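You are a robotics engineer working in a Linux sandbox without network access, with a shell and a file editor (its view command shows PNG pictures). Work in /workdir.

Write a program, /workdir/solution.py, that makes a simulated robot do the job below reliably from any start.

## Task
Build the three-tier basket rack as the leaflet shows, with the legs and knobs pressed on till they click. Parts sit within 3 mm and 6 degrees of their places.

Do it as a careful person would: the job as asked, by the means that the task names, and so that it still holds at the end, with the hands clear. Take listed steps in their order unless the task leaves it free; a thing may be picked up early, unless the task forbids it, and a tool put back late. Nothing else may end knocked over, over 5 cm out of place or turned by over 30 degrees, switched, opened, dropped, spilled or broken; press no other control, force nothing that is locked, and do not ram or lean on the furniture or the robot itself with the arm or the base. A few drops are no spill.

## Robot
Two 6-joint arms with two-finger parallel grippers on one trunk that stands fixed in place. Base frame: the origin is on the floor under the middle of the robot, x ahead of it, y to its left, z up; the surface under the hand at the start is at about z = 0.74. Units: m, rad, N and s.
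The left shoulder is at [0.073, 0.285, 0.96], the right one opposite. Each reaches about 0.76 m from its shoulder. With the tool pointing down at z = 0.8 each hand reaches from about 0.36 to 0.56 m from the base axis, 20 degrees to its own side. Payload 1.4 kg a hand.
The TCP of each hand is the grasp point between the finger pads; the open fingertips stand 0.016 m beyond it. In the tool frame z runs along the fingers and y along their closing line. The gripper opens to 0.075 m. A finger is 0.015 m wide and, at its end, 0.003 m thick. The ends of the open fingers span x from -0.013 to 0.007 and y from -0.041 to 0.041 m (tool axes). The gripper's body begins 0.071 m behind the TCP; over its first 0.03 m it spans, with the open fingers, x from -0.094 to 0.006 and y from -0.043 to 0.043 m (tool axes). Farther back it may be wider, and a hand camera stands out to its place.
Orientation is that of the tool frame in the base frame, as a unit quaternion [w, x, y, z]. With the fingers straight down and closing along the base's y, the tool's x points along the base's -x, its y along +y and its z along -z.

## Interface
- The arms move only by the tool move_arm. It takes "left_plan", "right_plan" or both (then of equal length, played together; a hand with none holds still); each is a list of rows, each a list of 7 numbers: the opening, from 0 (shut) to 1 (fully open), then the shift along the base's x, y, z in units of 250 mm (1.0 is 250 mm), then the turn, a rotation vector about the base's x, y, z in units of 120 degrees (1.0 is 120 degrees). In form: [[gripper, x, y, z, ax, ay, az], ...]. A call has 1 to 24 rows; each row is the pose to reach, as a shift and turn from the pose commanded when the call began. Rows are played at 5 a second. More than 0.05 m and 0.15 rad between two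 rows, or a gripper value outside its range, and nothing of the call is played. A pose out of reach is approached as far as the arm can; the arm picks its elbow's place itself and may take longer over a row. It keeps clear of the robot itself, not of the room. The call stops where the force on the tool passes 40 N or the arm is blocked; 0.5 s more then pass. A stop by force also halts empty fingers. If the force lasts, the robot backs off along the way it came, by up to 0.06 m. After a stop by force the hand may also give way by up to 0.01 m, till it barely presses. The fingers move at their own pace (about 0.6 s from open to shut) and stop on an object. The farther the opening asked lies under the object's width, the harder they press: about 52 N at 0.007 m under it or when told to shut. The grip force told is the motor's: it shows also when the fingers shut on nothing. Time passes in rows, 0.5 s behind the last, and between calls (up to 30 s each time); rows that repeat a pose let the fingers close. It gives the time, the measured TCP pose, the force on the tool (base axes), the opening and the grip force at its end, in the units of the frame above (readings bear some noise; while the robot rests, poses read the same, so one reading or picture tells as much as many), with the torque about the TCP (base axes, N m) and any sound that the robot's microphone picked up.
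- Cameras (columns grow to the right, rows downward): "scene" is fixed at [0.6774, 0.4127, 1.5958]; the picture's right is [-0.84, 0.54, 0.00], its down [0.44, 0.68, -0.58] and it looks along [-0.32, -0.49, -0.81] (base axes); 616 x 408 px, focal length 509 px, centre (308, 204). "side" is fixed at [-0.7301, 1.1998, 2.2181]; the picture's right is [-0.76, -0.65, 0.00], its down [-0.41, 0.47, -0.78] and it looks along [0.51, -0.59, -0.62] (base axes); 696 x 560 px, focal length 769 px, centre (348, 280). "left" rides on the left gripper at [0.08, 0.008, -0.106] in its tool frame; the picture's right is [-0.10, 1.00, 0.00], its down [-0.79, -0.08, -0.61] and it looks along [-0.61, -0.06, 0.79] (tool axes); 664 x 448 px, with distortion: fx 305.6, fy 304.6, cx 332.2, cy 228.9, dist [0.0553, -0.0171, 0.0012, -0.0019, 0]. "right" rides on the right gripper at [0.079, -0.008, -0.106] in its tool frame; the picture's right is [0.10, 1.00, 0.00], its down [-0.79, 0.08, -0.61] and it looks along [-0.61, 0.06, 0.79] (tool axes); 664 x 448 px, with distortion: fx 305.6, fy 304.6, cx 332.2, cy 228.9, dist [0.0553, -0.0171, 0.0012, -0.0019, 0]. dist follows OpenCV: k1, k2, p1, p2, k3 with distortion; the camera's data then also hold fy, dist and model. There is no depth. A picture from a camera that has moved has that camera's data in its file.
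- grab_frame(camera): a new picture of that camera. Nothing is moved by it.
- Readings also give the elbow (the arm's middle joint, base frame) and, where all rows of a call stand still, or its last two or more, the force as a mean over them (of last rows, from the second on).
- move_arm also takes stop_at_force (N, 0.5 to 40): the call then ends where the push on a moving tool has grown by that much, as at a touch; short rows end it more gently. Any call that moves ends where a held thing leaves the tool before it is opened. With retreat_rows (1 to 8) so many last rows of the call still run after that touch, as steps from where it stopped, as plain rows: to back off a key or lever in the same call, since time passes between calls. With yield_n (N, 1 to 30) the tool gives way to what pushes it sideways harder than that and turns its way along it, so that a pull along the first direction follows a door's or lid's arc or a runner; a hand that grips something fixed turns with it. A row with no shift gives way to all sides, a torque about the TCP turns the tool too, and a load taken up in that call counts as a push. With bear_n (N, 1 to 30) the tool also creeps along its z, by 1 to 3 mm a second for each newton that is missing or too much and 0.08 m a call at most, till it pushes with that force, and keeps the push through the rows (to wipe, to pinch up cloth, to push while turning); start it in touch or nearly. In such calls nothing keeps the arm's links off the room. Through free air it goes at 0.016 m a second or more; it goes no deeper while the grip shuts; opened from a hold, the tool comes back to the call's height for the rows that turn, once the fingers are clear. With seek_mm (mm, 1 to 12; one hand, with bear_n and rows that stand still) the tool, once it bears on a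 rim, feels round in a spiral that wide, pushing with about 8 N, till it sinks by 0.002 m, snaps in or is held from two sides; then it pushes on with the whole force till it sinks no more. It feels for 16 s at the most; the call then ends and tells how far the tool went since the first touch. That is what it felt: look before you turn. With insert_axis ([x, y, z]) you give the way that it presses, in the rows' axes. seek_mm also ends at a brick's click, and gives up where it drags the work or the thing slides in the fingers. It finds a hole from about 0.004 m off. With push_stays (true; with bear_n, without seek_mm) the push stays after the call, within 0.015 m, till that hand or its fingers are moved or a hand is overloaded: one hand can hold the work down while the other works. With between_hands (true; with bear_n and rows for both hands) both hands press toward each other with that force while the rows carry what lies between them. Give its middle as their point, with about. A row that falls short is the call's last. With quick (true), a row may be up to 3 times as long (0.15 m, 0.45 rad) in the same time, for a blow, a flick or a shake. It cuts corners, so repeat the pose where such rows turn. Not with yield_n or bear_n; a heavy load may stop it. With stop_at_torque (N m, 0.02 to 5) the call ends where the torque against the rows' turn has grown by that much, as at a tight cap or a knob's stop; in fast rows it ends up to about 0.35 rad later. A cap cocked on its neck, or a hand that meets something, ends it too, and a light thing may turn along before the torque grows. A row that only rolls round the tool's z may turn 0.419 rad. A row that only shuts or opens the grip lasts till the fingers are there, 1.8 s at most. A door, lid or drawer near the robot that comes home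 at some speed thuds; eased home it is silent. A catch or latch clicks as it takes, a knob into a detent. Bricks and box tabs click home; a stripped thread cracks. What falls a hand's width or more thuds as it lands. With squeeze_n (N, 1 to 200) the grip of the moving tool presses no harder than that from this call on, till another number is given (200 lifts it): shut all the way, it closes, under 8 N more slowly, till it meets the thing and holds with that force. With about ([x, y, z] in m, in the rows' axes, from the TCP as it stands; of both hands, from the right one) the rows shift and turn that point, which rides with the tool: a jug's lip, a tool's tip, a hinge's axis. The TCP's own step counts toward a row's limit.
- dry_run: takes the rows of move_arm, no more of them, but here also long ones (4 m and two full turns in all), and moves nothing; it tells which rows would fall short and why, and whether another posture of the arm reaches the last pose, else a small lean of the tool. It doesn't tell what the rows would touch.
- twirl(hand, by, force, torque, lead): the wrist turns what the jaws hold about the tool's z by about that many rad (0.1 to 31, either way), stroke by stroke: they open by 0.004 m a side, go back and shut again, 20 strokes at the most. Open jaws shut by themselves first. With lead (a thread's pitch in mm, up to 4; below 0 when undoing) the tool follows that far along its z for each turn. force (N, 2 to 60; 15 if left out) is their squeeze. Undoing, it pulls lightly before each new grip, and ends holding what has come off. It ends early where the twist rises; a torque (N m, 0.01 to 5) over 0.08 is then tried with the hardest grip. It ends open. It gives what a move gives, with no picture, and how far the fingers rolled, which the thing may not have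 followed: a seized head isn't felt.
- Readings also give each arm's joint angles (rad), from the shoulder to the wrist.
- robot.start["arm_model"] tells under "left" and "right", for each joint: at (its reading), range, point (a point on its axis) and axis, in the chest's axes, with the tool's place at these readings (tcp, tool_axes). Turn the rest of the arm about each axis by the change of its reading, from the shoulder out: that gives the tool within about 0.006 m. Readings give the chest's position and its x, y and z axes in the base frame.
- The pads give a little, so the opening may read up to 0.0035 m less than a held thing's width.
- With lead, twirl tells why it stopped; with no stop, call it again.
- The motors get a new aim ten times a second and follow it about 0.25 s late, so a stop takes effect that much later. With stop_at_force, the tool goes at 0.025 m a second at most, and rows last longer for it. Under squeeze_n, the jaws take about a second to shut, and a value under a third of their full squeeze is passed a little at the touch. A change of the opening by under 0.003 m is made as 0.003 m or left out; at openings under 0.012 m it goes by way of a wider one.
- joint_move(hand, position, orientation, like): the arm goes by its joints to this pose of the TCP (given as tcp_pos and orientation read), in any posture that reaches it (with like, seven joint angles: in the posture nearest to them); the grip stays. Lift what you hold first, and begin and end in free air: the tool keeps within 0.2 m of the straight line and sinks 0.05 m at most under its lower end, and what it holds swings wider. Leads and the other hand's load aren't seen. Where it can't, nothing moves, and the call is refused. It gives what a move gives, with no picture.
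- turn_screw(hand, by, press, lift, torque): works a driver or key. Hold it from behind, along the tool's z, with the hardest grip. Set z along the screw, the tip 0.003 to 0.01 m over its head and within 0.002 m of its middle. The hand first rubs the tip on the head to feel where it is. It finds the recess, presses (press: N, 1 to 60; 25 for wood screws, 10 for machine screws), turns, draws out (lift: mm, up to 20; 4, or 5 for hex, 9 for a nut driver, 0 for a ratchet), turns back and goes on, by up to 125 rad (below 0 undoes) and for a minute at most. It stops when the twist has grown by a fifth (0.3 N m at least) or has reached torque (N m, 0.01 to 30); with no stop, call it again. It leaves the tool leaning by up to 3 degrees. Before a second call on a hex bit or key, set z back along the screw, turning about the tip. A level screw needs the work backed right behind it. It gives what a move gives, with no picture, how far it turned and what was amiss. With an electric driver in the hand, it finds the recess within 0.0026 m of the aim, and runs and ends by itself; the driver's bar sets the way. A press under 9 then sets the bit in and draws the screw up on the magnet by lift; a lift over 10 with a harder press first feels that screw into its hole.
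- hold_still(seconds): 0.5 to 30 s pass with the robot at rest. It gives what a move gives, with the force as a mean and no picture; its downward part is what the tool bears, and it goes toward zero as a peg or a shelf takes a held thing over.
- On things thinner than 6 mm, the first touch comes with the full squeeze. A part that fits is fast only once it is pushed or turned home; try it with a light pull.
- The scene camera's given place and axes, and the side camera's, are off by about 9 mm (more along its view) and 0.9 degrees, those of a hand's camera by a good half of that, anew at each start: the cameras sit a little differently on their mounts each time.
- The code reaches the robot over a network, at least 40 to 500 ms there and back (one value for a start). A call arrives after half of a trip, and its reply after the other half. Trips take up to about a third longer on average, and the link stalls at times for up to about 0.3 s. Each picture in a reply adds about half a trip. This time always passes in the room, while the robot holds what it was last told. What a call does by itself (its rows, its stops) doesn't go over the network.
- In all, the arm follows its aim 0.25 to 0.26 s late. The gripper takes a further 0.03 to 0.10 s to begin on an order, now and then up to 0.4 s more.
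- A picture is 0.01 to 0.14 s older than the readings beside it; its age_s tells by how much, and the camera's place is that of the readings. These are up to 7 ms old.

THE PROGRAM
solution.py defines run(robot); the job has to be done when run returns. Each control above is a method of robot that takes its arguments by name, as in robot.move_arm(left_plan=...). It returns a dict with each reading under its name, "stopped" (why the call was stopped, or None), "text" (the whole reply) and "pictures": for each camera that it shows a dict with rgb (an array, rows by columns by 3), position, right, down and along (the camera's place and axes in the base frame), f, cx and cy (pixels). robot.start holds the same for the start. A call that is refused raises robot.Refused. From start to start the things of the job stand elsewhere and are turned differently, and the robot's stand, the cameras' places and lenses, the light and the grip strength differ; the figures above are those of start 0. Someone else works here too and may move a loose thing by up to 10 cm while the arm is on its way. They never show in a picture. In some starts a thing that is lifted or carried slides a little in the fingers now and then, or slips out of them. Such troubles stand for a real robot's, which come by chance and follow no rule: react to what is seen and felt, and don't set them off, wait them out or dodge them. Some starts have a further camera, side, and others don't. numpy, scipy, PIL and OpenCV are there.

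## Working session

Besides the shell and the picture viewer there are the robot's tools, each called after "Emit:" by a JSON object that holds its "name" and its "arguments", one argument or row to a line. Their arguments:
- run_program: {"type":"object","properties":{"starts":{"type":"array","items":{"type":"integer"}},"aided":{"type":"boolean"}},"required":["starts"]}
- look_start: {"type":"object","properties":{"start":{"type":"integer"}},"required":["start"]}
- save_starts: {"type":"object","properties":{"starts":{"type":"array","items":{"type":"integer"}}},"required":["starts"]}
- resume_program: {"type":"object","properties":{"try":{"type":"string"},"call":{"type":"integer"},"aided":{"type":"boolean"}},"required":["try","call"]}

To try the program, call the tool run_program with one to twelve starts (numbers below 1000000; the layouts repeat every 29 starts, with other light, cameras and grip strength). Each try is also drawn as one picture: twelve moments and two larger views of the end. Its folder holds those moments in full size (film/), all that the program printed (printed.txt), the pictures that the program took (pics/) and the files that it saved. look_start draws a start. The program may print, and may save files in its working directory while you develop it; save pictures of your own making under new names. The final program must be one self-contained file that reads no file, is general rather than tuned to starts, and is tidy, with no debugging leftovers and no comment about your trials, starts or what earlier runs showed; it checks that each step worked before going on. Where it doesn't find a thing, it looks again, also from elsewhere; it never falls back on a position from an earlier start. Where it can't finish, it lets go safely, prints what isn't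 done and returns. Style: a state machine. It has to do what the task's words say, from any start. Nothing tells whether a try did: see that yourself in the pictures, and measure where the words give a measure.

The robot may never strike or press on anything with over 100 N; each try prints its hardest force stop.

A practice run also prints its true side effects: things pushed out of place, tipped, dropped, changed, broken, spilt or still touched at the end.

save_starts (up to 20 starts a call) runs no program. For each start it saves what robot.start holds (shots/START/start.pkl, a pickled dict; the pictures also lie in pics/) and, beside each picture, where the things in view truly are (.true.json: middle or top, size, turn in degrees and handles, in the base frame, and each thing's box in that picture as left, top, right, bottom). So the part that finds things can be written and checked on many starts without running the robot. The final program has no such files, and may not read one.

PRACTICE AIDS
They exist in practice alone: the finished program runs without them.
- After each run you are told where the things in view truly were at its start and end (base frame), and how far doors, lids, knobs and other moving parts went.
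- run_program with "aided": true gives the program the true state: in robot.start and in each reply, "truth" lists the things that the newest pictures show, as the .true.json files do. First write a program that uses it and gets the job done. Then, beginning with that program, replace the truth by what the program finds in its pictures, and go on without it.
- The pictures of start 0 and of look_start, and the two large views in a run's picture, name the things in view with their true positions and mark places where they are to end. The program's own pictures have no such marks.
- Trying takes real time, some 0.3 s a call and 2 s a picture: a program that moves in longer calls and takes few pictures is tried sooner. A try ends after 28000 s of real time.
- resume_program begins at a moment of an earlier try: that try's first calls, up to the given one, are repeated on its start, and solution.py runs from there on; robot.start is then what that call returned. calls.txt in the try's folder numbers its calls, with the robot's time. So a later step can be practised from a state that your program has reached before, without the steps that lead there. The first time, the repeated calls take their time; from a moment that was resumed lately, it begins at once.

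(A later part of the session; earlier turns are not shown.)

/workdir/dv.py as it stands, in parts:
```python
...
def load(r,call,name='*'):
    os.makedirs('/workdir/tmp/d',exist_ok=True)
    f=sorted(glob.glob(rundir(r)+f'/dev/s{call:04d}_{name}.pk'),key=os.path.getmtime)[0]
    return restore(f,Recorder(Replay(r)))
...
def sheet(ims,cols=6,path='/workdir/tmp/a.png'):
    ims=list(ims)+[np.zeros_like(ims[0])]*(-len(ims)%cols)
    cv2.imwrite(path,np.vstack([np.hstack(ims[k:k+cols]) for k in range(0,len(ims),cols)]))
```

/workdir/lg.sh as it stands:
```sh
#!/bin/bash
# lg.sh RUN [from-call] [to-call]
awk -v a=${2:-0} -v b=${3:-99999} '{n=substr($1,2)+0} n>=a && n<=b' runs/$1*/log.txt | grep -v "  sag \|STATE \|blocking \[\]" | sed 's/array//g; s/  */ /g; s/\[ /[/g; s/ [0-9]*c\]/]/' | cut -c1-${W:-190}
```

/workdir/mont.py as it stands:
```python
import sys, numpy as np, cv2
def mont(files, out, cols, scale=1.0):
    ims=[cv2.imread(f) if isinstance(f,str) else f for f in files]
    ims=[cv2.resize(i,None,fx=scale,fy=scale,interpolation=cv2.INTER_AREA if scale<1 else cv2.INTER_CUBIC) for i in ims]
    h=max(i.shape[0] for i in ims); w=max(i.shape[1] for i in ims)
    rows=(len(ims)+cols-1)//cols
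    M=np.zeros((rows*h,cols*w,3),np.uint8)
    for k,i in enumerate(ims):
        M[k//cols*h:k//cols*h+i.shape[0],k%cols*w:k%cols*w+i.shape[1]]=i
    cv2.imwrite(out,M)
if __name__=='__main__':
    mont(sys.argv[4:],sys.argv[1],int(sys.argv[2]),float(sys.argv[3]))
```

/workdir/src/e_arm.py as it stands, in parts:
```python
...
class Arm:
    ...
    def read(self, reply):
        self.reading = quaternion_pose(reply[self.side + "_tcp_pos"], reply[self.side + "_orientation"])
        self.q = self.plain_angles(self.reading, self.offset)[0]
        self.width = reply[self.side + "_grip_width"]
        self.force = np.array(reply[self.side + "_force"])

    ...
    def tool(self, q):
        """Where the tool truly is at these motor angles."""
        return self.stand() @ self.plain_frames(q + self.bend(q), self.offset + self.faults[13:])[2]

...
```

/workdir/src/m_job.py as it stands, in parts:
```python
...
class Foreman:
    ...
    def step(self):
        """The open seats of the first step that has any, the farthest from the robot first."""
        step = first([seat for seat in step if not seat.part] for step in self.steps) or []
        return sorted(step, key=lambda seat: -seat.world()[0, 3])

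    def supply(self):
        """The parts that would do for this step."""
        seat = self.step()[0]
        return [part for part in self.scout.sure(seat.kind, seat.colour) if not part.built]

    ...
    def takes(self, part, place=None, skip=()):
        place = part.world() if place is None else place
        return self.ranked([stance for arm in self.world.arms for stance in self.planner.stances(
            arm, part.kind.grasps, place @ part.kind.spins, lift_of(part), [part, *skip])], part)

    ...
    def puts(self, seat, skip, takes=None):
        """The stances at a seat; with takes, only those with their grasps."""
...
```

Emit:
{"name": "run_program", "arguments": {
  "starts": [116,117,118,120,121,122,123,124,126,129,136,137]
}}

```text
start 116: the program ran to its end; ended at 1236 s after 533 calls; force stops 0; side effects: none; picture: runs/030_start116/film.png
truly, at the start (base frame, m): rack basket middle [0.55, -0.167, 0.767], turned 7.0 degrees; basket divider middle [0.323, -0.541, 0.771], turned -81.0 degrees; rack basket middle [0.544, 0.158, 0.767], turned 138.0 degrees; basket divider middle [0.359, -0.535, 0.771], turned -81.0 degrees; rack basket middle [0.544, -0.395, 0.767], turned -102.0 degrees; basket divider middle [0.394, -0.529, 0.771], turned -81.0 degrees; cutlery cup middle [0.329, -0.378, 0.762], turned -55.0 degrees; cutlery cup middle [0.369, -0.158, 0.762], turned 148.0 degrees; rack leg middle [0.445, -0.022, 0.75], turned -89.0 degrees; rack leg middle [0.261, -0.298, 0.75], turned -14.0 degrees; rack leg middle [0.378, 0.271, 0.75], turned 55.0 degrees; rack leg middle [0.35, -0.067, 0.75], turned 8.0 degrees; rack leg middle [0.304, 0.129, 0.75], turned 77.0 degrees; rack leg middle [0.314, 0.219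, 0.75], turned 88.0 degrees; rack leg middle [0.376, -0.005, 0.75], turned -12.0 degrees; rack leg middle [0.273, -0.105, 0.75], turned 82.0 degrees
truly, at the end (base frame, m): rack basket middle [0.461, 0.028, 0.767], turned -92.0 degrees; basket divider middle [0.461, 0.028, 0.769], turned -2.0 degrees; rack basket middle [0.461, 0.029, 0.869], turned 88.0 degrees; basket divider middle [0.461, 0.029, 0.871], turned -2.0 degrees; rack basket middle [0.461, 0.029, 0.971], turned -92.0 degrees; basket divider middle [0.393, -0.526, 0.771], turned -79.0 degrees; cutlery cup middle [0.329, -0.378, 0.762], turned -55.0 degrees; cutlery cup middle [0.577, -0.23, 0.762], turned -20.0 degrees; rack leg middle [0.523, 0.117, 0.818], turned 160.0 degrees; rack leg middle [0.399, -0.059, 0.92], turned 138.0 degrees; rack leg middle [0.404, 0.121, 0.92], turned 129.0 degrees; rack leg middle [0.524, 0.117, 0.92], turned 116.0 degrees; rack leg middle [0.399, -0.06, 0.818], turned 127.0 degrees; rack leg middle [0.518, -0.063, 0.818], turned 127.0 degrees; rack leg middle [0.518, -0.063, 0.92], turned -150.0 degrees; rack leg middle [0.404, 0.12, 0.818], turned -130.0 degrees
the basket can't be made out where it was
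the left hand can't make out the leg
the fingers didn't get the divider
the fingers didn't get the divider
the fingers didn't get the divider
the fingers didn't get the divider
the fingers didn't get the divider
the fingers didn't get the divider
the fingers didn't get the divider
the fingers didn't get the divider
the fingers didn't get the divider
the fingers didn't get the divider
the fingers didn't get the divider
the fingers didn't get the divider
the fingers didn't get the divider
the fingers didn't get the divider
the fingers didn't get the divider
Not done: white divider, black knob, black knob, black knob, black knob, blue cup, blue cup
calls 533 sim 1235.5 cpu 155 real 2184

start 117: the program ran to its end; ended at 1485 s after 638 calls; force stops 1, the hardest at 40 N; side effects: none; picture: runs/030_start117/film.png
truly, at the start (base frame, m): rack basket middle [0.507, -0.19, 0.767], turned -91.0 degrees; basket divider middle [0.368, -0.484, 0.771], turned -101.0 degrees; rack basket middle [0.638, 0.072, 0.767], turned 96.0 degrees; basket divider middle [0.403, -0.491, 0.771], turned -101.0 degrees; rack basket middle [0.682, -0.557, 0.767], turned -145.0 degrees; basket divider middle [0.439, -0.498, 0.771], turned -101.0 degrees; cutlery cup middle [0.545, -0.378, 0.762], turned -41.0 degrees; cutlery cup middle [0.632, -0.229, 0.762], turned 122.0 degrees; rack leg middle [0.468, 0.213, 0.75], turned -174.0 degrees; rack leg middle [0.643, 0.234, 0.75], turned -107.0 degrees; rack leg middle [0.346, 0.088, 0.75], turned -129.0 degrees; rack leg middle [0.315, -0.049, 0.75], turned 97.0 degrees; rack leg middle [0.382, -0.106, 0.75], turned -166.0 degrees; rack leg middle [0.624, -0.088, 0.75], turned -116.0 degrees; rack leg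 middle [0.401, 0.017, 0.75], turned -13.0 degrees; rack leg middle [0.475, 0.111, 0.75], turned -29.0 degrees
truly, at the end (base frame, m): rack basket middle [0.432, -0.05, 0.767], turned -89.0 degrees; basket divider middle [0.433, -0.05, 0.769], turned 1.0 degrees; rack basket middle [0.432, -0.051, 0.869], turned 91.0 degrees; basket divider middle [0.433, -0.05, 0.871], turned 1.0 degrees; rack basket middle [0.432, -0.051, 0.971], turned -89.0 degrees; basket divider middle [0.431, -0.051, 0.973], turned 1.0 degrees; cutlery cup middle [0.436, -0.161, 0.966], turned 1.0 degrees; cutlery cup middle [0.429, 0.058, 0.966], turned -179.0 degrees; rack leg middle [0.374, -0.142, 0.92], turned 1.0 degrees; rack leg middle [0.374, -0.142, 0.818], turned 117.0 degrees; rack leg middle [0.49, 0.041, 0.818], turned 158.0 degrees; rack leg middle [0.494, -0.139, 0.818], turned -155.0 degrees; rack leg middle [0.37, 0.038, 0.818], turned -130.0 degrees; rack leg middle [0.37, 0.038, 0.92], turned -144.0 degrees; rack leg middle [0.49, 0.04, 0.92], turned -175.0 degrees; rack leg middle [0.494, -0.14, 0.92], turned -167.0 degrees
there is no room to grip the leg that way
there is no room to grip the leg that way
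the right hand can't make out the leg
The rack is built.
calls 638 sim 1485.2 cpu 167 real 2808

start 118: the program ran to its end; ended at 1279 s after 553 calls; force stops 0; side effects: none; picture: runs/030_start118/film.png
truly, at the start (base frame, m): rack basket middle [0.457, -0.136, 0.767], turned 88.0 degrees; basket divider middle [0.345, -0.47, 0.771], turned -82.0 degrees; rack basket middle [0.512, 0.221, 0.767], turned 94.0 degrees; basket divider middle [0.381, -0.464, 0.771], turned -82.0 degrees; rack basket middle [0.643, -0.442, 0.767], turned 49.0 degrees; basket divider middle [0.417, -0.459, 0.771], turned -82.0 degrees; cutlery cup middle [0.463, 0.047, 0.762], turned 32.0 degrees; cutlery cup middle [0.316, -0.223, 0.762], turned 80.0 degrees; rack leg middle [0.291, 0.3, 0.75], turned -146.0 degrees; rack leg middle [0.325, 0.192, 0.75], turned 83.0 degrees; rack leg middle [0.324, -0.042, 0.75], turned -29.0 degrees; rack leg middle [0.342, 0.094, 0.75], turned 143.0 degrees; rack leg middle [0.442, 0.391, 0.75], turned 96.0 degrees; rack leg middle [0.253, 0.183, 0.75], turned -140.0 degrees; rack leg middle [0.326, -0.118, 0.75], turned 150.0 degrees; rack leg middle [0.638, -0.135, 0.75], turned 3.0 degrees
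truly, at the end (base frame, m): rack basket middle [0.468, -0.047, 0.767], turned 90.0 degrees; basket divider middle [0.469, -0.047, 0.769], turned 0.0 degrees; rack basket middle [0.468, -0.048, 0.869], turned 90.0 degrees; basket divider middle [0.467, -0.048, 0.871], turned 0.0 degrees; rack basket middle [0.468, -0.049, 0.971], turned 90.0 degrees; basket divider middle [0.467, -0.049, 0.973], turned 0.0 degrees; cutlery cup middle [0.468, 0.061, 0.966], turned 180.0 degrees; cutlery cup middle [0.467, -0.158, 0.966], turned 0.0 degrees; rack leg middle [0.408, -0.137, 0.818], turned 88.0 degrees; rack leg middle [0.528, 0.043, 0.818], turned 152.0 degrees; rack leg middle [0.408, 0.042, 0.92], turned 140.0 degrees; rack leg middle [0.408, 0.043, 0.818], turned -139.0 degrees; rack leg middle [0.528, 0.042, 0.92], turned 151.0 degrees; rack leg middle [0.528, -0.138, 0.92], turned 107.0 degrees; rack leg middle [0.408, -0.138, 0.92], turned 77.0 degrees; rack leg middle [0.528, -0.137, 0.818], turned 165.0 degrees
the leg has slid in the fingers
The rack is built.
calls 553 sim 1278.5 cpu 138 real 2463

start 120: the program ran to its end; ended at 1558 s after 603 calls; force stops 0; side effects: none; picture: runs/030_start120/film.png
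truly, at the start (base frame, m): rack basket middle [0.46, -0.1, 0.767], turned -90.0 degrees; basket divider middle [0.283, -0.438, 0.771], turned -77.0 degrees; rack basket middle [0.573, 0.165, 0.767], turned -72.0 degrees; basket divider middle [0.318, -0.43, 0.771], turned -77.0 degrees; rack basket middle [0.663, -0.413, 0.767], turned 54.0 degrees; basket divider middle [0.354, -0.422, 0.771], turned -77.0 degrees; cutlery cup middle [0.274, -0.048, 0.762], turned -44.0 degrees; cutlery cup middle [0.422, 0.048, 0.762], turned -91.0 degrees; rack leg middle [0.452, 0.322, 0.75], turned 142.0 degrees; rack leg middle [0.368, 0.026, 0.75], turned -102.0 degrees; rack leg middle [0.401, 0.23, 0.75], turned 162.0 degrees; rack leg middle [0.43, 0.132, 0.75], turned 75.0 degrees; rack leg middle [0.329, 0.049, 0.75], turned 64.0 degrees; rack leg middle [0.322, 0.116, 0.75], turned 27.0 degrees; rack leg middle [0.345, -0.123, 0.75], turned -101.0 degrees; rack leg middle [0.263, 0.201, 0.75], turned 28.0 degrees
truly, at the end (base frame, m): rack basket middle [0.443, -0.009, 0.767], turned -90.0 degrees; basket divider middle [0.444, -0.008, 0.973], turned 0.0 degrees; rack basket middle [0.443, -0.008, 0.869], turned -90.0 degrees; basket divider middle [0.443, -0.008, 0.871], turned 0.0 degrees; rack basket middle [0.444, -0.008, 0.971], turned 90.0 degrees; basket divider middle [0.443, -0.009, 0.769], turned 0.0 degrees; cutlery cup middle [0.444, -0.117, 0.966], turned 0.0 degrees; cutlery cup middle [0.443, 0.101, 0.966], turned -180.0 degrees; rack leg middle [0.383, 0.082, 0.92], turned -39.0 degrees; rack leg middle [0.503, -0.098, 0.818], turned 111.0 degrees; rack leg middle [0.384, -0.098, 0.92], turned 167.0 degrees; rack leg middle [0.503, 0.082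, 0.92], turned 151.0 degrees; rack leg middle [0.504, -0.098, 0.92], turned 139.0 degrees; rack leg middle [0.382, 0.081, 0.818], turned 141.0 degrees; rack leg middle [0.502, 0.082, 0.818], turned -118.0 degrees; rack leg middle [0.383, -0.099, 0.818], turned 112.0 degrees
the leg in the fingers can't be made out
the leg can't be made out where it was
the right hand can't make out the leg
The rack is built.
calls 603 sim 1557.5 cpu 161 real 2904

start 121: the program ran to its end; ended at 1570 s after 730 calls; force stops 1, the hardest at 40 N; side effects: none; picture: runs/030_start121/film.png
truly, at the start (base frame, m): rack basket middle [0.518, -0.16, 0.767], turned -87.0 degrees; basket divider middle [0.361, -0.437, 0.771], turned -82.0 degrees; rack basket middle [0.611, 0.179, 0.767], turned -92.0 degrees; basket divider middle [0.397, -0.432, 0.771], turned -82.0 degrees; rack basket middle [0.612, -0.483, 0.767], turned 175.0 degrees; basket divider middle [0.432, -0.427, 0.771], turned -82.0 degrees; cutlery cup middle [0.385, -0.251, 0.762], turned -43.0 degrees; cutlery cup middle [0.669, -0.212, 0.762], turned -135.0 degrees; rack leg middle [0.43, 0.146, 0.75], turned 172.0 degrees; rack leg middle [0.41, -0.005, 0.75], turned -160.0 degrees; rack leg middle [0.346, -0.159, 0.75], turned 44.0 degrees; rack leg middle [0.459, 0.253, 0.75], turned 128.0 degrees; rack leg middle [0.353, 0.203, 0.75], turned -6.0 degrees; rack leg middle [0.657, -0.061, 0.75], turned 10.0 degrees; rack leg middle [0.365, 0.309, 0.75], turned -16.0 degrees; rack leg middle [0.465, 0.072, 0.75], turned -17.0 degrees
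truly, at the end (base frame, m): rack basket middle [0.432, 0.02, 0.767], turned -100.0 degrees; basket divider middle [0.432, 0.02, 0.769], turned -10.0 degrees; rack basket middle [0.432, 0.021, 0.869], turned -100.0 degrees; basket divider middle [0.432, 0.02, 0.871], turned -10.0 degrees; rack basket middle [0.432, 0.02, 0.971], turned -100.0 degrees; basket divider middle [0.432, 0.02, 0.973], turned -10.0 degrees; cutlery cup middle [0.413, -0.087, 0.966], turned -10.0 degrees; cutlery cup middle [0.45, 0.128, 0.966], turned 170.0 degrees; rack leg middle [0.357, -0.058, 0.92], turned -63.0 degrees; rack leg middle [0.388, 0.12, 0.92], turned -11.0 degrees; rack leg middle [0.475, -0.078, 0.92], turned 142.0 degrees; rack leg middle [0.506, 0.099, 0.92], turned 131.0 degrees; rack leg middle [0.475, -0.079, 0.818], turned 124.0 degrees; rack leg middle [0.388, 0.119, 0.818], turned 140.0 degrees; rack leg middle [0.506, 0.099, 0.818], turned 152.0 degrees; rack leg middle [0.357, -0.058, 0.818], turned 143.0 degrees
the knob has slid in the fingers
there is no room to grip the cup that way
the red basket isn't where it was
The rack is built.
calls 730 sim 1570.0 cpu 166 real 2980

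start 122: the program ran to its end; ended at 1215 s after 532 calls; force stops 0; side effects: none; picture: runs/030_start122/film.png
truly, at the start (base frame, m): rack basket middle [0.51, -0.2, 0.767], turned -90.0 degrees; basket divider middle [0.328, -0.517, 0.771], turned -92.0 degrees; rack basket middle [0.607, 0.028, 0.767], turned -96.0 degrees; basket divider middle [0.364, -0.519, 0.771], turned -92.0 degrees; rack basket middle [0.514, -0.548, 0.767], turned 91.0 degrees; basket divider middle [0.4, -0.52, 0.771], turned -92.0 degrees; cutlery cup middle [0.495, 0.186, 0.762], turned 81.0 degrees; cutlery cup middle [0.65, -0.398, 0.762], turned -34.0 degrees; rack leg middle [0.309, -0.099, 0.75], turned 82.0 degrees; rack leg middle [0.459, -0.038, 0.75], turned 33.0 degrees; rack leg middle [0.419, 0.134, 0.75], turned -59.0 degrees; rack leg middle [0.378, 0.053, 0.75], turned -176.0 degrees; rack leg middle [0.549, 0.191, 0.75], turned -90.0 degrees; rack leg middle [0.362, 0.217, 0.75], turned -78.0 degrees; rack leg middle [0.385, -0.046, 0.75], turned 7.0 degrees; rack leg middle [0.383, -0.282, 0.75], turned -53.0 degrees
truly, at the end (base frame, m): rack basket middle [0.436, -0.078, 0.767], turned -89.0 degrees; basket divider middle [0.436, -0.078, 0.769], turned 1.0 degrees; rack basket middle [0.436, -0.078, 0.869], turned -89.0 degrees; basket divider middle [0.436, -0.078, 0.871], turned 1.0 degrees; rack basket middle [0.436, -0.079, 0.971], turned 91.0 degrees; basket divider middle [0.436, -0.079, 0.973], turned 1.0 degrees; cutlery cup middle [0.434, 0.03, 0.966], turned -179.0 degrees; cutlery cup middle [0.438, -0.188, 0.966], turned 1.0 degrees; rack leg middle [0.498, -0.167, 0.92], turned 97.0 degrees; rack leg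 middle [0.378, -0.169, 0.92], turned 108.0 degrees; rack leg middle [0.495, 0.013, 0.92], turned 35.0 degrees; rack leg middle [0.498, -0.167, 0.818], turned 120.0 degrees; rack leg middle [0.375, 0.011, 0.92], turned -44.0 degrees; rack leg middle [0.495, 0.013, 0.818], turned 148.0 degrees; rack leg middle [0.378, -0.169, 0.818], turned -130.0 degrees; rack leg middle [0.375, 0.011, 0.818], turned -138.0 degrees
the basket has slid in the fingers
The rack is built.
calls 532 sim 1214.9 cpu 136 real 2326

start 123: the program ran to its end; ended at 1352 s after 592 calls; force stops 0; side effects: none; picture: runs/030_start123/film.png
truly, at the start (base frame, m): rack basket middle [0.495, -0.077, 0.767], turned -92.0 degrees; basket divider middle [0.275, -0.368, 0.771], turned -97.0 degrees; rack basket middle [0.635, 0.246, 0.767], turned -18.0 degrees; basket divider middle [0.311, -0.372, 0.771], turned -97.0 degrees; rack basket middle [0.576, -0.34, 0.767], turned -68.0 degrees; basket divider middle [0.347, -0.377, 0.771], turned -97.0 degrees; cutlery cup middle [0.495, 0.074, 0.762], turned -172.0 degrees; cutlery cup middle [0.347, -0.114, 0.762], turned -106.0 degrees; rack leg middle [0.268, 0.226, 0.75], turned 138.0 degrees; rack leg middle [0.312, 0.325, 0.75], turned 6.0 degrees; rack leg middle [0.322, 0.104, 0.75], turned 103.0 degrees; rack leg middle [0.609, 0.001, 0.75], turned 12.0 degrees; rack leg middle [0.276, 0.038, 0.75], turned -87.0 degrees; rack leg middle [0.437, 0.163, 0.75], turned 87.0 degrees; rack leg middle [0.339, 0.217, 0.75], turned 70.0 degrees; rack leg middle [0.438, 0.337, 0.75], turned 69.0 degrees
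truly, at the end (base frame, m): rack basket middle [0.459, -0.072, 0.767], turned -80.0 degrees; basket divider middle [0.46, -0.071, 0.973], turned 9.0 degrees; rack basket middle [0.459, -0.072, 0.869], turned -80.0 degrees; basket divider middle [0.46, -0.073, 0.769], turned 10.0 degrees; rack basket middle [0.459, -0.072, 0.971], turned -81.0 degrees; basket divider middle [0.459, -0.072, 0.871], turned 9.0 degrees; cutlery cup middle [0.44, 0.036, 0.966], turned -171.0 degrees; cutlery cup middle [0.475, -0.18, 0.966], turned 9.0 degrees; rack leg middle [0.533, -0.151, 0.92], turned 110.0 degrees; rack leg middle [0.503, 0.026, 0.818], turned 149.0 degrees; rack leg middle [0.415, -0.171, 0.92], turned -72.0 degrees; rack leg middle [0.385, 0.006, 0.818], turned -107.0 degrees; rack leg middle [0.503, 0.027, 0.92], turned 150.0 degrees; rack leg middle [0.415, -0.171, 0.818], turned 129.0 degrees; rack leg middle [0.533, -0.151, 0.818], turned 139.0 degrees; rack leg middle [0.385, 0.007, 0.92], turned 117.0 degrees
the green basket isn't where it was
the green basket isn't where it was
the green basket isn't where it was
the green basket isn't where it was
the green basket isn't where it was
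the green basket isn't where it was
The rack is built.
calls 592 sim 1352.3 cpu 158 real 2606

start 124: the program ran to its end; ended at 1924 s after 834 calls; force stops 0; side effects: none; picture: runs/030_start124/film.png
truly, at the start (base frame, m): rack basket middle [0.519, -0.078, 0.767], turned 89.0 degrees; basket divider middle [0.391, -0.469, 0.771], turned -100.0 degrees; rack basket middle [0.636, 0.155, 0.767], turned -85.0 degrees; basket divider middle [0.426, -0.475, 0.771], turned -100.0 degrees; rack basket middle [0.731, -0.453, 0.767], turned 88.0 degrees; basket divider middle [0.462, -0.482, 0.771], turned -100.0 degrees; cutlery cup middle [0.679, -0.125, 0.762], turned -6.0 degrees; cutlery cup middle [0.389, -0.156, 0.762], turned -90.0 degrees; rack leg middle [0.435, 0.294, 0.75], turned -137.0 degrees; rack leg middle [0.473, 0.15, 0.75], turned 77.0 degrees; rack leg middle [0.366, -0.004, 0.75], turned -170.0 degrees; rack leg middle [0.467, -0.316, 0.75], turned -74.0 degrees; rack leg middle [0.695, 0.014, 0.75], turned -143.0 degrees; rack leg middle [0.367, 0.108, 0.75], turned 52.0 degrees; rack leg middle [0.408, -0.083, 0.75], turned -103.0 degrees; rack leg middle [0.495, 0.226, 0.75], turned 179.0 degrees
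truly, at the end (base frame, m): rack basket middle [0.455, -0.029, 0.767], turned 102.0 degrees; basket divider middle [0.455, -0.029, 0.769], turned 12.0 degrees; rack basket middle [0.455, -0.03, 0.869], turned -78.0 degrees; basket divider middle [0.456, -0.03, 0.871], turned 12.0 degrees; rack basket middle [0.455, -0.03, 0.971], turned -78.0 degrees; basket divider middle [0.455, -0.03, 0.973], turned 12.0 degrees; cutlery cup middle [0.477, -0.138, 0.966], turned 12.0 degrees; cutlery cup middle [0.431, 0.076, 0.966], turned -168.0 degrees; rack leg middle [0.532, -0.105, 0.92], turned 111.0 degrees; rack leg middle [0.532, -0.105, 0.818], turned 141.0 degrees; rack leg middle [0.378, 0.047, 0.818], turned -147.0 degrees; rack leg middle [0.378, 0.046, 0.92], turned -132.0 degrees; rack leg middle [0.415, -0.13, 0.92], turned 152.0 degrees; rack leg middle [0.495, 0.071, 0.818], turned 160.0 degrees; rack leg middle [0.415, -0.129, 0.818], turned -147.0 degrees; rack leg middle [0.495, 0.071, 0.92], turned -17.0 degrees
the leg has slid in the fingers
the leg has slid in the fingers
the leg can't be made out where it was
there is no room to rake the leg nearer
the left arm was stopped: stopped in row 12 (left hand): the arm was blocked; the commanded pose is now the measured one
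the green basket isn't where it was
the knob has slid in the fingers
the fingers didn't get the cup
The rack is built.
calls 834 sim 1924.0 cpu 238 real 3770

start 126: the program ran to its end; ended at 1493 s after 594 calls; force stops 0; side effects: none; picture: runs/030_start126/film.png
truly, at the start (base frame, m): rack basket middle [0.527, -0.051, 0.767], turned -89.0 degrees; basket divider middle [0.342, -0.374, 0.771], turned -96.0 degrees; rack basket middle [0.479, 0.409, 0.767], turned 93.0 degrees; basket divider middle [0.378, -0.378, 0.771], turned -96.0 degrees; rack basket middle [0.644, -0.328, 0.767], turned 86.0 degrees; basket divider middle [0.414, -0.381, 0.771], turned -96.0 degrees; cutlery cup middle [0.327, 0.001, 0.762], turned -122.0 degrees; cutlery cup middle [0.67, 0.101, 0.762], turned -99.0 degrees; rack leg middle [0.341, 0.339, 0.75], turned -144.0 degrees; rack leg middle [0.331, 0.156, 0.75], turned 5.0 degrees; rack leg middle [0.43, -0.23, 0.75], turned -67.0 degrees; rack leg middle [0.47, 0.089, 0.75], turned -130.0 degrees; rack leg middle [0.547, 0.114, 0.75], turned -140.0 degrees; rack leg middle [0.369, 0.418, 0.75], turned -91.0 degrees; rack leg middle [0.416, 0.241, 0.75], turned -112.0 degrees; rack leg middle [0.489, 0.198, 0.75], turned -142.0 degrees
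truly, at the end (base frame, m): rack basket middle [0.463, -0.042, 0.767], turned -89.0 degrees; basket divider middle [0.462, -0.041, 0.769], turned 1.0 degrees; rack basket middle [0.464, -0.042, 0.869], turned 91.0 degrees; basket divider middle [0.464, -0.041, 0.871], turned 1.0 degrees; rack basket middle [0.464, -0.042, 0.971], turned 91.0 degrees; basket divider middle [0.464, -0.042, 0.973], turned 1.0 degrees; cutlery cup middle [0.462, 0.067, 0.966], turned -179.0 degrees; cutlery cup middle [0.467, -0.151, 0.966], turned 1.0 degrees; rack leg middle [0.525, -0.131, 0.92], turned -61.0 degrees; rack leg middle [0.522, 0.049, 0.818], turned 151.0 degrees; rack leg middle [0.403, 0.048, 0.92], turned 3.0 degrees; rack leg middle [0.402, 0.048, 0.818], turned -118.0 degrees; rack leg middle [0.524, -0.131, 0.818], turned -70.0 degrees; rack leg middle [0.523, 0.049, 0.92], turned 151.0 degrees; rack leg middle [0.404, -0.132, 0.818], turned 130.0 degrees; rack leg middle [0.405, -0.132, 0.92], turned 11.0 degrees
there is no room to grip the leg that way
there is no room to grip the knob that way
there is no room to grip the knob that way
The rack is built.
calls 594 sim 1492.3 cpu 144 real 2756

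start 129: the program ran to its end; ended at 1329 s after 592 calls; force stops 0; side effects: none; picture: runs/030_start129/film.png
truly, at the start (base frame, m): rack basket middle [0.511, -0.173, 0.767], turned -97.0 degrees; basket divider middle [0.383, -0.478, 0.771], turned -82.0 degrees; rack basket middle [0.631, 0.151, 0.767], turned -93.0 degrees; basket divider middle [0.419, -0.473, 0.771], turned -82.0 degrees; rack basket middle [0.578, -0.49, 0.767], turned 93.0 degrees; basket divider middle [0.454, -0.469, 0.771], turned -82.0 degrees; cutlery cup middle [0.665, -0.116, 0.762], turned 72.0 degrees; cutlery cup middle [0.348, -0.19, 0.762], turned 89.0 degrees; rack leg middle [0.33, -0.069, 0.75], turned 163.0 degrees; rack leg middle [0.338, 0.051, 0.75], turned -110.0 degrees; rack leg middle [0.5, 0.168, 0.75], turned 75.0 degrees; rack leg middle [0.434, 0.091, 0.75], turned -113.0 degrees; rack leg middle [0.444, -0.007, 0.75], turned -98.0 degrees; rack leg middle [0.376, -0.078, 0.75], turned 31.0 degrees; rack leg middle [0.429, 0.266, 0.75], turned -105.0 degrees; rack leg middle [0.368, 0.186, 0.75], turned -111.0 degrees
truly, at the end (base frame, m): rack basket middle [0.442, -0.059, 0.767], turned -79.0 degrees; basket divider middle [0.442, -0.06, 0.769], turned 11.0 degrees; rack basket middle [0.442, -0.059, 0.869], turned -79.0 degrees; basket divider middle [0.442, -0.058, 0.871], turned 11.0 degrees; rack basket middle [0.442, -0.059, 0.971], turned 101.0 degrees; basket divider middle [0.442, -0.059, 0.973], turned 11.0 degrees; cutlery cup middle [0.418, 0.048, 0.966], turned -169.0 degrees; cutlery cup middle [0.463, -0.166, 0.966], turned 11.0 degrees; rack leg middle [0.365, 0.017, 0.818], turned 126.0 degrees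; rack leg middle [0.401, -0.159, 0.818], turned 130.0 degrees; rack leg middle [0.483, 0.041, 0.92], turned 152.0 degrees; rack leg middle [0.401, -0.159, 0.92], turned 139.0 degrees; rack leg middle [0.366, 0.018, 0.92], turned -105.0 degrees; rack leg middle [0.518, -0.135, 0.92], turned -175.0 degrees; rack leg middle [0.518, -0.136, 0.818], turned 141.0 degrees; rack leg middle [0.483, 0.041, 0.818], turned 151.0 degrees
the leg lies the other way round in the fingers
the knob can't be made out where it was
the cup can't be made out where it was
The rack is built.
calls 592 sim 1329.2 cpu 180 real 2532

start 136: the program ran to its end; ended at 1728 s after 735 calls; force stops 0; side effects: none; picture: runs/030_start136/film.png
truly, at the start (base frame, m): rack basket middle [0.51, 0.0, 0.767], turned -90.0 degrees; basket divider middle [0.391, -0.25, 0.771], turned -113.0 degrees; rack basket middle [0.601, 0.239, 0.767], turned -74.0 degrees; basket divider middle [0.424, -0.264, 0.771], turned -113.0 degrees; rack basket middle [0.634, -0.287, 0.767], turned 92.0 degrees; basket divider middle [0.457, -0.278, 0.771], turned -113.0 degrees; cutlery cup middle [0.367, -0.001, 0.762], turned 15.0 degrees; cutlery cup middle [0.393, 0.153, 0.762], turned 32.0 degrees; rack leg middle [0.328, 0.304, 0.75], turned 164.0 degrees; rack leg middle [0.382, 0.495, 0.75], turned -125.0 degrees; rack leg middle [0.477, 0.437, 0.75], turned -61.0 degrees; rack leg middle [0.354, 0.241, 0.75], turned -19.0 degrees; rack leg middle [0.462, 0.175, 0.75], turned 82.0 degrees; rack leg middle [0.683, 0.06, 0.75], turned 57.0 degrees; rack leg middle [0.652, -0.022, 0.75], turned -130.0 degrees; rack leg middle [0.373, 0.379, 0.75], turned -47.0 degrees
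truly, at the end (base frame, m): rack basket middle [0.425, -0.005, 0.767], turned -91.0 degrees; basket divider middle [0.426, -0.005, 0.769], turned 179.0 degrees; rack basket middle [0.425, -0.004, 0.869], turned -91.0 degrees; basket divider middle [0.425, -0.005, 0.871], turned 179.0 degrees; rack basket middle [0.425, -0.005, 0.971], turned 89.0 degrees; basket divider middle [0.424, -0.005, 0.973], turned 179.0 degrees; cutlery cup middle [0.422, -0.114, 0.966], turned -1.0 degrees; cutlery cup middle [0.428, 0.105, 0.966], turned 179.0 degrees; rack leg middle [0.487, 0.084, 0.818], turned 130.0 degrees; rack leg middle [0.364, -0.094, 0.818], turned 133.0 degrees; rack leg middle [0.483, -0.096, 0.92], turned 130.0 degrees; rack leg middle [0.367, 0.086, 0.818], turned 49.0 degrees; rack leg middle [0.363, -0.093, 0.92], turned 160.0 degrees; rack leg middle [0.484, -0.096, 0.818], turned 69.0 degrees; rack leg middle [0.367, 0.087, 0.92], turned 71.0 degrees; rack leg middle [0.487, 0.084, 0.92], turned 145.0 degrees
there is no room to rake the leg nearer
there is no room to rake the leg nearer
the fingers didn't get the leg
the leg can't be made out where it was
The rack is built.
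calls 735 sim 1728.0 cpu 232 real 3112

start 137: the program ran to its end; ended at 1904 s after 846 calls; force stops 1, the hardest at 40 N; side effects: none; picture: runs/030_start137/film.png
truly, at the start (base frame, m): rack basket middle [0.607, -0.016, 0.767], turned 11.0 degrees; basket divider middle [0.364, -0.41, 0.771], turned -90.0 degrees; rack basket middle [0.638, 0.261, 0.767], turned 64.0 degrees; basket divider middle [0.4, -0.41, 0.771], turned -90.0 degrees; rack basket middle [0.621, -0.387, 0.767], turned 21.0 degrees; basket divider middle [0.436, -0.41, 0.771], turned -90.0 degrees; cutlery cup middle [0.389, 0.25, 0.762], turned -74.0 degrees; cutlery cup middle [0.397, -0.064, 0.762], turned 1.0 degrees; rack leg middle [0.439, 0.387, 0.75], turned 94.0 degrees; rack leg middle [0.478, 0.217, 0.75], turned 34.0 degrees; rack leg middle [0.399, 0.173, 0.75], turned -19.0 degrees; rack leg middle [0.577, 0.112, 0.75], turned -178.0 degrees; rack leg middle [0.389, 0.114, 0.75], turned 159.0 degrees; rack leg middle [0.34, 0.371, 0.75], turned 33.0 degrees; rack leg middle [0.373, 0.033, 0.75], turned -58.0 degrees; rack leg middle [0.491, 0.297, 0.75], turned -36.0 degrees
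truly, at the end (base frame, m): rack basket middle [0.523, 0.18, 0.767], turned -175.0 degrees; basket divider middle [0.523, 0.18, 0.769], turned -84.0 degrees; rack basket middle [0.57, -0.061, 0.811], turned -157.0 degrees; basket divider middle [0.571, -0.063, 0.81], turned 128.0 degrees; rack basket middle [0.576, -0.511, 0.767], turned -63.0 degrees; basket divider middle [0.576, -0.511, 0.769], turned -153.0 degrees; cutlery cup middle [0.621, -0.611, 0.762], turned 27.0 degrees; cutlery cup middle [0.448, -0.277, 0.762], turned -45.0 degrees; rack leg middle [0.618, 0.129, 0.818], turned 66.0 degrees; rack leg middle [0.507, -0.143, 0.871], turned -157.0 degrees; rack leg middle [0.507, -0.143, 0.751], turned -157.0 degrees; rack leg middle [0.673, -0.073, 0.871], turned 23.0 degrees; rack leg middle [0.607, 0.248, 0.818], turned 142.0 degrees; rack leg middle [0.428, 0.231, 0.818], turned 30.0 degrees; rack leg middle [0.439, 0.112, 0.818], turned 80.0 degrees; rack leg middle [0.673, -0.073, 0.751], turned -157.0 degrees
the knob can't be made out where it was
the knob has slid in the fingers
the cup has slid in the fingers
the cup won't go on
the cup won't go on
the cup has slid in the fingers
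the cup won't go on
the cup won't go on
the cup can't be made out where it was
the cup has slid in the fingers
the cup won't go on
the cup has slid in the fingers
the cup has slid in the fingers
the cup can't be made out where it was
the cup has slid in the fingers
the red basket isn't where it was
the rack can't be found
the cup has slid in the fingers
something lies under the cup
something lies under the cup
the cup has slid in the fingers
Not done: blue cup
calls 846 sim 1903.7 cpu 185 real 4253
```

```bash
cd /workdir; grep -E "DRAG|dragged|no forced" runs/030*/log.txt | sed 's/runs.030_start//; s/.log.txt//; s/  */ /g' | cut -c1-120; n=$(grep -m1 "didn't get the div" runs/030_start116/log.txt | cut -d' ' -f1 | tr -d '['); W=170 ./lg.sh 030_start116 $((n-8)) $((n+30))
```

```text
116:[130 323s 63c] PLAN DRAG green r c0.5 at[ 426. -137. 772.] tilt9 [-10. -33. 0.]
116:[135 336s 64c] dragged [ 0.2 1.93 -0.21 0.22 -0.02 0.14]
116:[241 587s 97c] PLAN DRAG yellow r c0.5 at[ 417. -164. 873.] tilt9 [-5. 45. 0.]
116:[247 605s 98c] dragged [-0.17 -2.72 0.42 -0.16 -0.07 -0.03]
116:[292 702s 106c] PLAN DRAG yellow r c0.5 at[ 410. -121. 873.] tilt18 [ 32. -62. 0.]
116:[298 718s 107c] dragged [-0.78 2.75 0.06 0.18 -0.08 0.54]
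116:[431 1028s 136c] PLAN DRAG red l c0.7 at[440. 9. 974.] tilt27 [ 21. 122. 0.]
116:[438 1052s 136c] dragged [-0.3 -4.03 -1.13 -0.6 0.09 -0.62]
117:[154 377s 67c] PLAN DRAG green r c0.5 at[ 460. -137. 772.] tilt9 [-35. -8. 0.]
117:[159 390s 67c] dragged [ 2.33 -0.38 0.45 0.09 -0.24 0.12]
117:[275 670s 104c] PLAN DRAG green r c0.7 at[370. -95. 772.] tilt9 [-22. 29. 0.]
117:[280 685s 104c] dragged [ 0.09 -1.29 0.28 -0.06 0.21 0.19]
117:[463 1100s 141c] PLAN DRAG red r c0.7 at[ 411. -128. 974.] tilt27 [47. 24. 0.]
117:[468 1114s 142c] dragged [-1.48 -0.42 0.99 -0.35 0.23 0.51]
117:[500 1178s 145c] PLAN DRAG red r c0.7 at[ 457. -102. 975.] tilt27 [-30. -45. 0.]
117:[505 1192s 146c] dragged [ 3.88 2.19 0.38 0.47 -0.6 0.07]
120:[61 169s 32c] no forced drag 1 94
120:[244 629s 85c] PLAN DRAG yellow r c0.5 at[ 455. -163. 873.] tilt9 [-31. 10. 0.]
120:[250 648s 86c] dragged [ 2.9 -0.42 0.27 0.06 -0.36 -0.21]
120:[394 1034s 120c] PLAN DRAG yellow r c0.7 at[364. -92. 875.] tilt9 [-17. 38. 0.]
120:[399 1049s 121c] dragged [-1.06 -1.42 0.59 -0.26 0.1 -0.3 ]
120:[544 1410s 150c] PLAN DRAG red r c0.7 at[ 409. -115. 976.] tilt18 [31. 12. 0.]
120:[549 1425s 151c] dragged [-3.08 0.45 0.09 -0.15 0.39 0.55]
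121:[103 231s 50c] PLAN DRAG green l c0.5 at[433. 108. 772.] tilt9 [ 27. -35. 0.]
121:[109 248s 50c] dragged [-0.55 1.46 0.7 0.07 -0. -0.24]
121:[262 589s 93c] PLAN DRAG green r c0.7 at[381. -39. 772.] tilt9 [-39. -2. 0.]
121:[268 606s 93c] dragged [ 2.09 -1.16 -0.13 -0.01 -0.02 -0.01]
121:[450 990s 123c] PLAN DRAG yellow r c0.7 at[341. -40. 874.] tilt9 [ 29. -18. 0.]
121:[456 1006s 123c] dragged [-1.33 1.79 0.26 0.09 0.35 0.37]
121:[511 1109s 130c] PLAN DRAG red l c0.6 at[452. 59. 975.] tilt27 [-4. 53. 0.]
121:[517 1127s 131c] dragged [ 3.23 -3.14 -0.03 -0.65 -0.31 -0.01]
124:[177 444s 90c] PLAN DRAG green r c0.5 at[ 449. -152. 772.] tilt9 [-4. 36. 0.]
124:[182 456s 90c] dragged [ 0.04 -1.93 0.1 0.16 0.04 -0.1 ]
124:[319 777s 134c] PLAN DRAG green l c0.7 at[359. 31. 772.] tilt9 [ 27. -71. 0.]
124:[325 794s 134c] dragged [-1.15 0.67 0.79 0.06 0.12 0.14]
124:[388 940s 157c] PLAN DRAG yellow r c7.6 at[ 468. -152. 873.] tilt18 [-33. -11. 0.]
124:[394 959s 157c] dragged [ 5.82 3.35 0.79 0.3 -0.78 0.14]
124:[470 1142s 181c] PLAN DRAG yellow r c0.5 at[ 442. -156. 873.] tilt18 [35. 50. 0.]
124:[476 1158s 181c] dragged [ 2.16 0.99 0.58 -0.04 -0.09 0.47]
124:[667 1568s 210c] PLAN DRAG red r c0.6 at[ 478. -101. 974.] tilt27 [-12. -39. 0.]
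124:[672 1581s 210c] dragged [ 3.41 7.95 0.47 0.7 -0.69 0.26]
126:[103 266s 48c] PLAN DRAG green r c0.5 at[ 449. -121. 772.] tilt9 [-33. -8. 0.]
126:[108 280s 48c] dragged [ 1.4 0.03 -0.4 0.26 -0.1 -0.44]
126:[241 610s 82c] PLAN DRAG yellow l c0.5 at[419. 55. 873.] tilt9 [-4. 40. 0.]
126:[246 625s 82c] dragged [ 0.06 -2.49 0.03 -0.37 -0.01 -0. ]
126:[392 993s 110c] PLAN DRAG yellow l c0.8 at[351. 34. 874.] tilt9 [ 9. -39. 0.]
126:[397 1009s 111c] dragged [0.2 1.57 0.34 0.05 0.02 0.24]
126:[533 1345s 135c] PLAN DRAG red r c0.7 at[ 421. -131. 975.] tilt27 [43. -4. 0.]
126:[538 1360s 136c] dragged [-3.82 1.02 0.8 0.21 0.42 0.65]
[441 1055s] rack shown 0.74 score 0.82 edges 0.80 [([-1.1 , -0.51, -0. , 0. , -0. , -0.39]), ([0.27, 0.13, 0.36, -0.04, -0.01, 0.03]), ([-0.01, 0.03, -0.04, -0.01, -0.02,
[441 1055s] PLAN white divider r c2.1 at[404. -567. 768.] tilt45 -> SEAT r c2.9 at[501. 32. 970.] tilt45 grasp [38. 0. 20.] [0.71 0. -0.71]
[444 1065s] focus divider shown 0.58 score 0.98 edges 0.85 [0.04 0.72 -0. -0. 0. -0.02] [-0. -0. 0.65 0.08 -0.34 0. ]
[444 1065s] restance [0.03 0.7 0. 0. 0. -0.02]
[445 1068s] at grasp [-0.59 0.79 0.82 -0.23 -0.29 0.07]
[446 1070s] closed 13.0 3.0
[448 1073s] PRINT the fingers didn't get the divider
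[448 1073s] PLAN white divider r c3.1 at[404. -566. 768.] tilt45 -> SEAT r c2.9 at[501. 32. 970.] tilt45 grasp [38. 0. 20.] [0.71 0. -0.71]
[450 1076s] focus divider shown 0.57 score 0.99 edges 0.86 [0.23 0.89 -0. -0. 0. -0.02] [-0. -0. 0.71 0.18 -0.3 0. ]
[450 1076s] restance [0.22 0.88 0. 0. -0. -0.02]
[451 1080s] at grasp [-0.32 0.98 1.2 -0.05 -0.17 0.06]
[452 1081s] closed 13.0 3.0
[454 1084s] PRINT the fingers didn't get the divider
[454 1084s] PLAN white divider r c1.8 at[391. -483. 769.] tilt27 -> pass r c0.3 at[336. -117. 859.] tilt32 l c0.9 at[315. -74. 872.] tilt63 -> SEAT l c1.1 at[459. 33. 983
[456 1088s] focus divider shown 0.94 score 1.00 edges 0.86 [0.65 -0.36 -0. 0. 0. 0.22] [-0. 0. 0.51 -0.05 -0.4 0. ]
[456 1088s] restance [0.46 -0.25 0. 0. 0. 0.22]
[457 1092s] at grasp [-0.22 0.26 0.35 -0.1 -0.01 0.24]
[458 1093s] closed 13.299999999999999 3.0
[460 1096s] PRINT the fingers didn't get the divider
[460 1096s] PLAN white divider r c4.1 at[405. -566. 768.] tilt45 -> SEAT r c2.9 at[501. 32. 970.] tilt45 grasp [38. 0. 20.] [0.71 0. -0.71]
[462 1100s] focus divider shown 0.63 score 0.97 edges 0.84 [-1.23 0.06 -0. -0. 0. 0.18] [0. -0. 0.8 0.19 -0.36 0. ]
[462 1100s] restance [-1.13 0.19 0. -0. -0. 0.18]
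[463 1104s] at grasp [-0.93 1.79 0.4 0.02 -0.23 -0.15]
[464 1105s] closed 13.0 3.0
[466 1109s] PRINT the fingers didn't get the divider
[466 1109s] PLAN white divider r c5.1 at[404. -565. 768.] tilt45 -> SEAT r c2.9 at[501. 32. 970.] tilt45 grasp [38. 0. 20.] [0.71 0. -0.71]
[468 1112s] focus divider shown 0.62 score 0.95 edges 0.80 [0.14 1.01 -0. -0. 0. -0.01] [-0. -0. 0.72 0.15 -0.29 -0. ]
[468 1112s] restance [0.14 1.01 0. 0. 0. -0.01]
[469 1115s] at grasp [0.18 1.2 1.45 -0.25 -0.23 -0.04]
[470 1117s] closed 13.0 3.0
[472 1120s] PRINT the fingers didn't get the divider
[472 1120s] PLAN white divider r c6.1 at[404. -564. 768.] tilt45 -> SEAT r c2.9 at[501. 32. 970.] tilt45 grasp [38. 0. 20.] [0.71 0. -0.71]
[474 1123s] focus divider shown 0.63 score 0.97 edges 0.84 [-0.15 -0.83 -0. -0. 0. 0.04] [0. 0. 0.85 0.15 -0.36 0. ]
[474 1123s] restance [-0.12 -0.8 0. 0. -0. 0.04]
[475 1126s] at grasp [-0.06 1.07 1.29 -0. -0.32 0.03]
[476 1128s] closed 13.0 3.0
[478 1131s] PRINT the fingers didn't get the divider
[478 1131s] PLAN white divider r c7.1 at[404. -565. 768.] tilt45 -> SEAT r c2.9 at[501. 32. 970.] tilt45 grasp [38. 0. 20.] [0.71 0. -0.71]
```

```bash
cd /workdir; sed -n '/def divider_shape/,/^def leg/p;/def holder_shape/,/^def cup/p' src/c_parts.py; cat > tmp/v.py <<'E'
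exec(open('dv.py').read())
d='runs/030_start116/dev/'
ims=[cv2.imread(sorted(glob.glob(d+p))[0])[100:560,200:800] for p in ['v0444*','v0456*']]
sheet(ims,2)
job,st=load('030_start116',441,'decide'); F=job.foreman
part=F.supply()[0]; seat=F.step()[0]
T=F.takes(part); P=F.puts(seat,[])
print(len(T),len(P))
for s in T[:6]+P[:12]: print(s.arm.side,round(s.cost,2),(s.grasp.tool[:3,3]*1e3).round(),s.grasp.tool[:3,2],s.grasp.width)
E
python3 tmp/v.py
```

```text
def divider_shape(half=60.6, thick=1.5, top=34.0, tab=46.0, tab_foot=22.0, tab_top=16.0):
    s = Shape(2.0)
    s.box((-half, half), (-thick, thick), (0, top), edges=False)
    grip = [(-tab_foot, top), (tab_foot, top), (tab_top, tab), (-tab_top, tab)]
    s.prism(*[[(x, y, z) for x, z in grip] for y in (-thick, thick)], edges=False)
    side = [(half, 0), (half, top), (tab_foot, top), (tab_top, tab)]
    outline = side + [(-x, z) for x, z in side[::-1]]
    for k, (x, z) in enumerate(outline):
        for y in (-thick, thick):
            s.line((x, y, z), (outline[k - 1][0], y, outline[k - 1][1]))
        s.line((x, -thick, z), (x, thick, z))
    return s.finish()


def holder_shape(half=67.8, wide=50.0, base=7.6, pitch=36.0, pocket=6.9, top=21.7, length=66.5):
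def holder_shape(half=67.8, wide=50.0, base=7.6, pitch=36.0, pocket=6.9, top=21.7, length=66.5):
    s = Shape(2.5)
    s = Shape(2.5)
    s.box((-half, half), (-wide, wide), (0, base))
    s.box((-half, half), (-wide, wide), (0, base))
    for y in (-pitch, 0, pitch):
    for y in (-pitch, 0, pitch):
        s.box((-length, length), (y - pocket, y + pocket), (base, top))
        s.box((-length, length), (y - pocket, y + pocket), (base, top))
    return s.finish()
    return s.finish()




def cup_shape(half=29.0, deep=18.0, wall=3.0, rim=36.8, top=44.6, reach=25.1, lip=3.0, low=25.8, under=41.6):
def cup_shape(half=29.0, deep=18.0, wall=3.0, rim=36.8, top=44.6, reach=25.1, lip=3.0, low=25.8, under=41.6):
    s = Shape(2.0)
    s.box((-half, half), (-deep, wall - deep), (0, rim), edges=False)
    s.box((-half, half), (deep - wall, deep), (0, top), edges=False)
    for i in (-1, 1):
        s.box((i * half, i * (half - wall)), (-deep, deep), (0, rim), edges=False)
    s.box((-half, half), (-deep, deep), (0, wall), edges=False)
    s.box((-half, half), (deep - wall, reach), (under, top), edges=False)
    s.box((-half, half), (reach - lip, reach), (low, top), edges=False)
    side = [(-deep, rim), (-deep, 0), (deep, 0), (deep, under), (reach - lip, under), (reach - lip, low), (reach, low),
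            (reach, top), (deep - wall, top), (deep - wall, rim)]
    for k, (y, z) in enumerate(side):
        for x in (-half, half):
            s.line((x, y, z), (x, *side[k - 1]))
        s.line((-half, y, z), (half, y, z)) if k < 9 else None
    inner = half - wall
    s.line((-inner, wall - deep, rim), (inner, wall - deep, rim))
    for x in (-inner, inner):
        s.line((x, wall - deep, rim), (x, deep - wall, rim))
    return s.finish()


# z, back, front, inner and outer face of a finger whose pad lies at y = 0 (tool axes, mm)
FINGER = np.array([(-62, -78.0, 7.7, 4.1, 26.2), (-50, -65.0, 7.56, 2.9, 21.28), (-40, -54.0, 7.45, 1.95, 17.18),
                   (-30, -43.25, 7.34, 1.0, 13.09), (-20, -32.65, 7.23, 0, 8.99), (-13, -28.15, 7.15, 0, 6.24),
                   (-5, -23.05, 7.07, 0, 4.84), (3, -17.75, 6.98, 0, 3.5), (10, -11.35, 6.9, 0, 2.31),
                   (13.6, -8.2, 6.75, 0, 1.7)])


def finger_shape(side):
    s = Shape(1.0)
    cuts = [[(x, side * y, z) for x, y in ((back, inner), (back, outer), (front, outer), (front, inner))]
            for z, back, front, inner, outer in FINGER]
    for k, (near, far) in enumerate(zip(cuts, cuts[1:])):
        s.prism(near, far, edges=False)
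        if 0 < k < 8:
            s.line(near[2], far[2])
        if k > 3:
            s.line(near[0], far[0])
    s.line(cuts[-1][2], cuts[-1][3])
    return s.finish()


def palm_shape():
    s = Shape()
    for y in range(-52, 52, 13):
        s.box((-92, 9), (y, y + 13), (-100, -62), edges=False)
    return s.finish()


def trunk_shape():
    s = Shape(50)
    s.box((-130, 170), (-440, 440), (760, 835), edges=False)
    s.cylinder(-50, 0, (830, 1600), 55)
    for side in (-1, 1):
        s.cylinder(60, side * 300, (830, 1000), 55)
    return s.finish()


FINGERS = {side: finger_shape(side) for side in (-1, 1)}
PALM = palm_shape()
TRUNK = trunk_shape()
62 55
right 0.28 [-2.  0. 37.] [ 0.  0. -1.] 0.003
right 0.28 [ 2.  0. 37.] [ 0.  0. -1.] 0.003
right 0.3 [-2.  0. 37.] [ 0.16  0.   -0.99] 0.003
right 0.3 [ 2.  0. 37.] [-0.16  0.   -0.99] 0.003
right 0.35 [ 2.  0. 37.] [ 0.16  0.   -0.99] 0.003
right 0.35 [-2.  0. 37.] [-0.16  0.   -0.99] 0.003
left 0.51 [-3.  0. 35.] [ 0.59  0.   -0.81] 0.003
left 0.51 [ 3.  0. 35.] [-0.59  0.   -0.81] 0.003
left 0.64 [ 4.  0. 35.] [-0.71  0.   -0.71] 0.003
left 0.64 [-4.  0. 35.] [ 0.71  0.   -0.71] 0.003
right 0.7 [-4.  0. 35.] [ 0.71  0.   -0.71] 0.003
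right 0.7 [ 4.  0. 35.] [-0.71  0.   -0.71] 0.003
left 0.73 [-8.  0. 41.] [ 0.59  0.   -0.81] 0.003
left 0.73 [ 8.  0. 41.] [-0.59  0.   -0.81] 0.003
left 0.84 [ 4.  0. 34.] [-0.81  0.   -0.59] 0.003
left 0.84 [-4.  0. 34.] [ 0.81  0.   -0.59] 0.003
left 0.87 [ 9.  0. 40.] [-0.71  0.   -0.71] 0.003
left 0.87 [-9.  0. 40.] [ 0.71  0.   -0.71] 0.003
```

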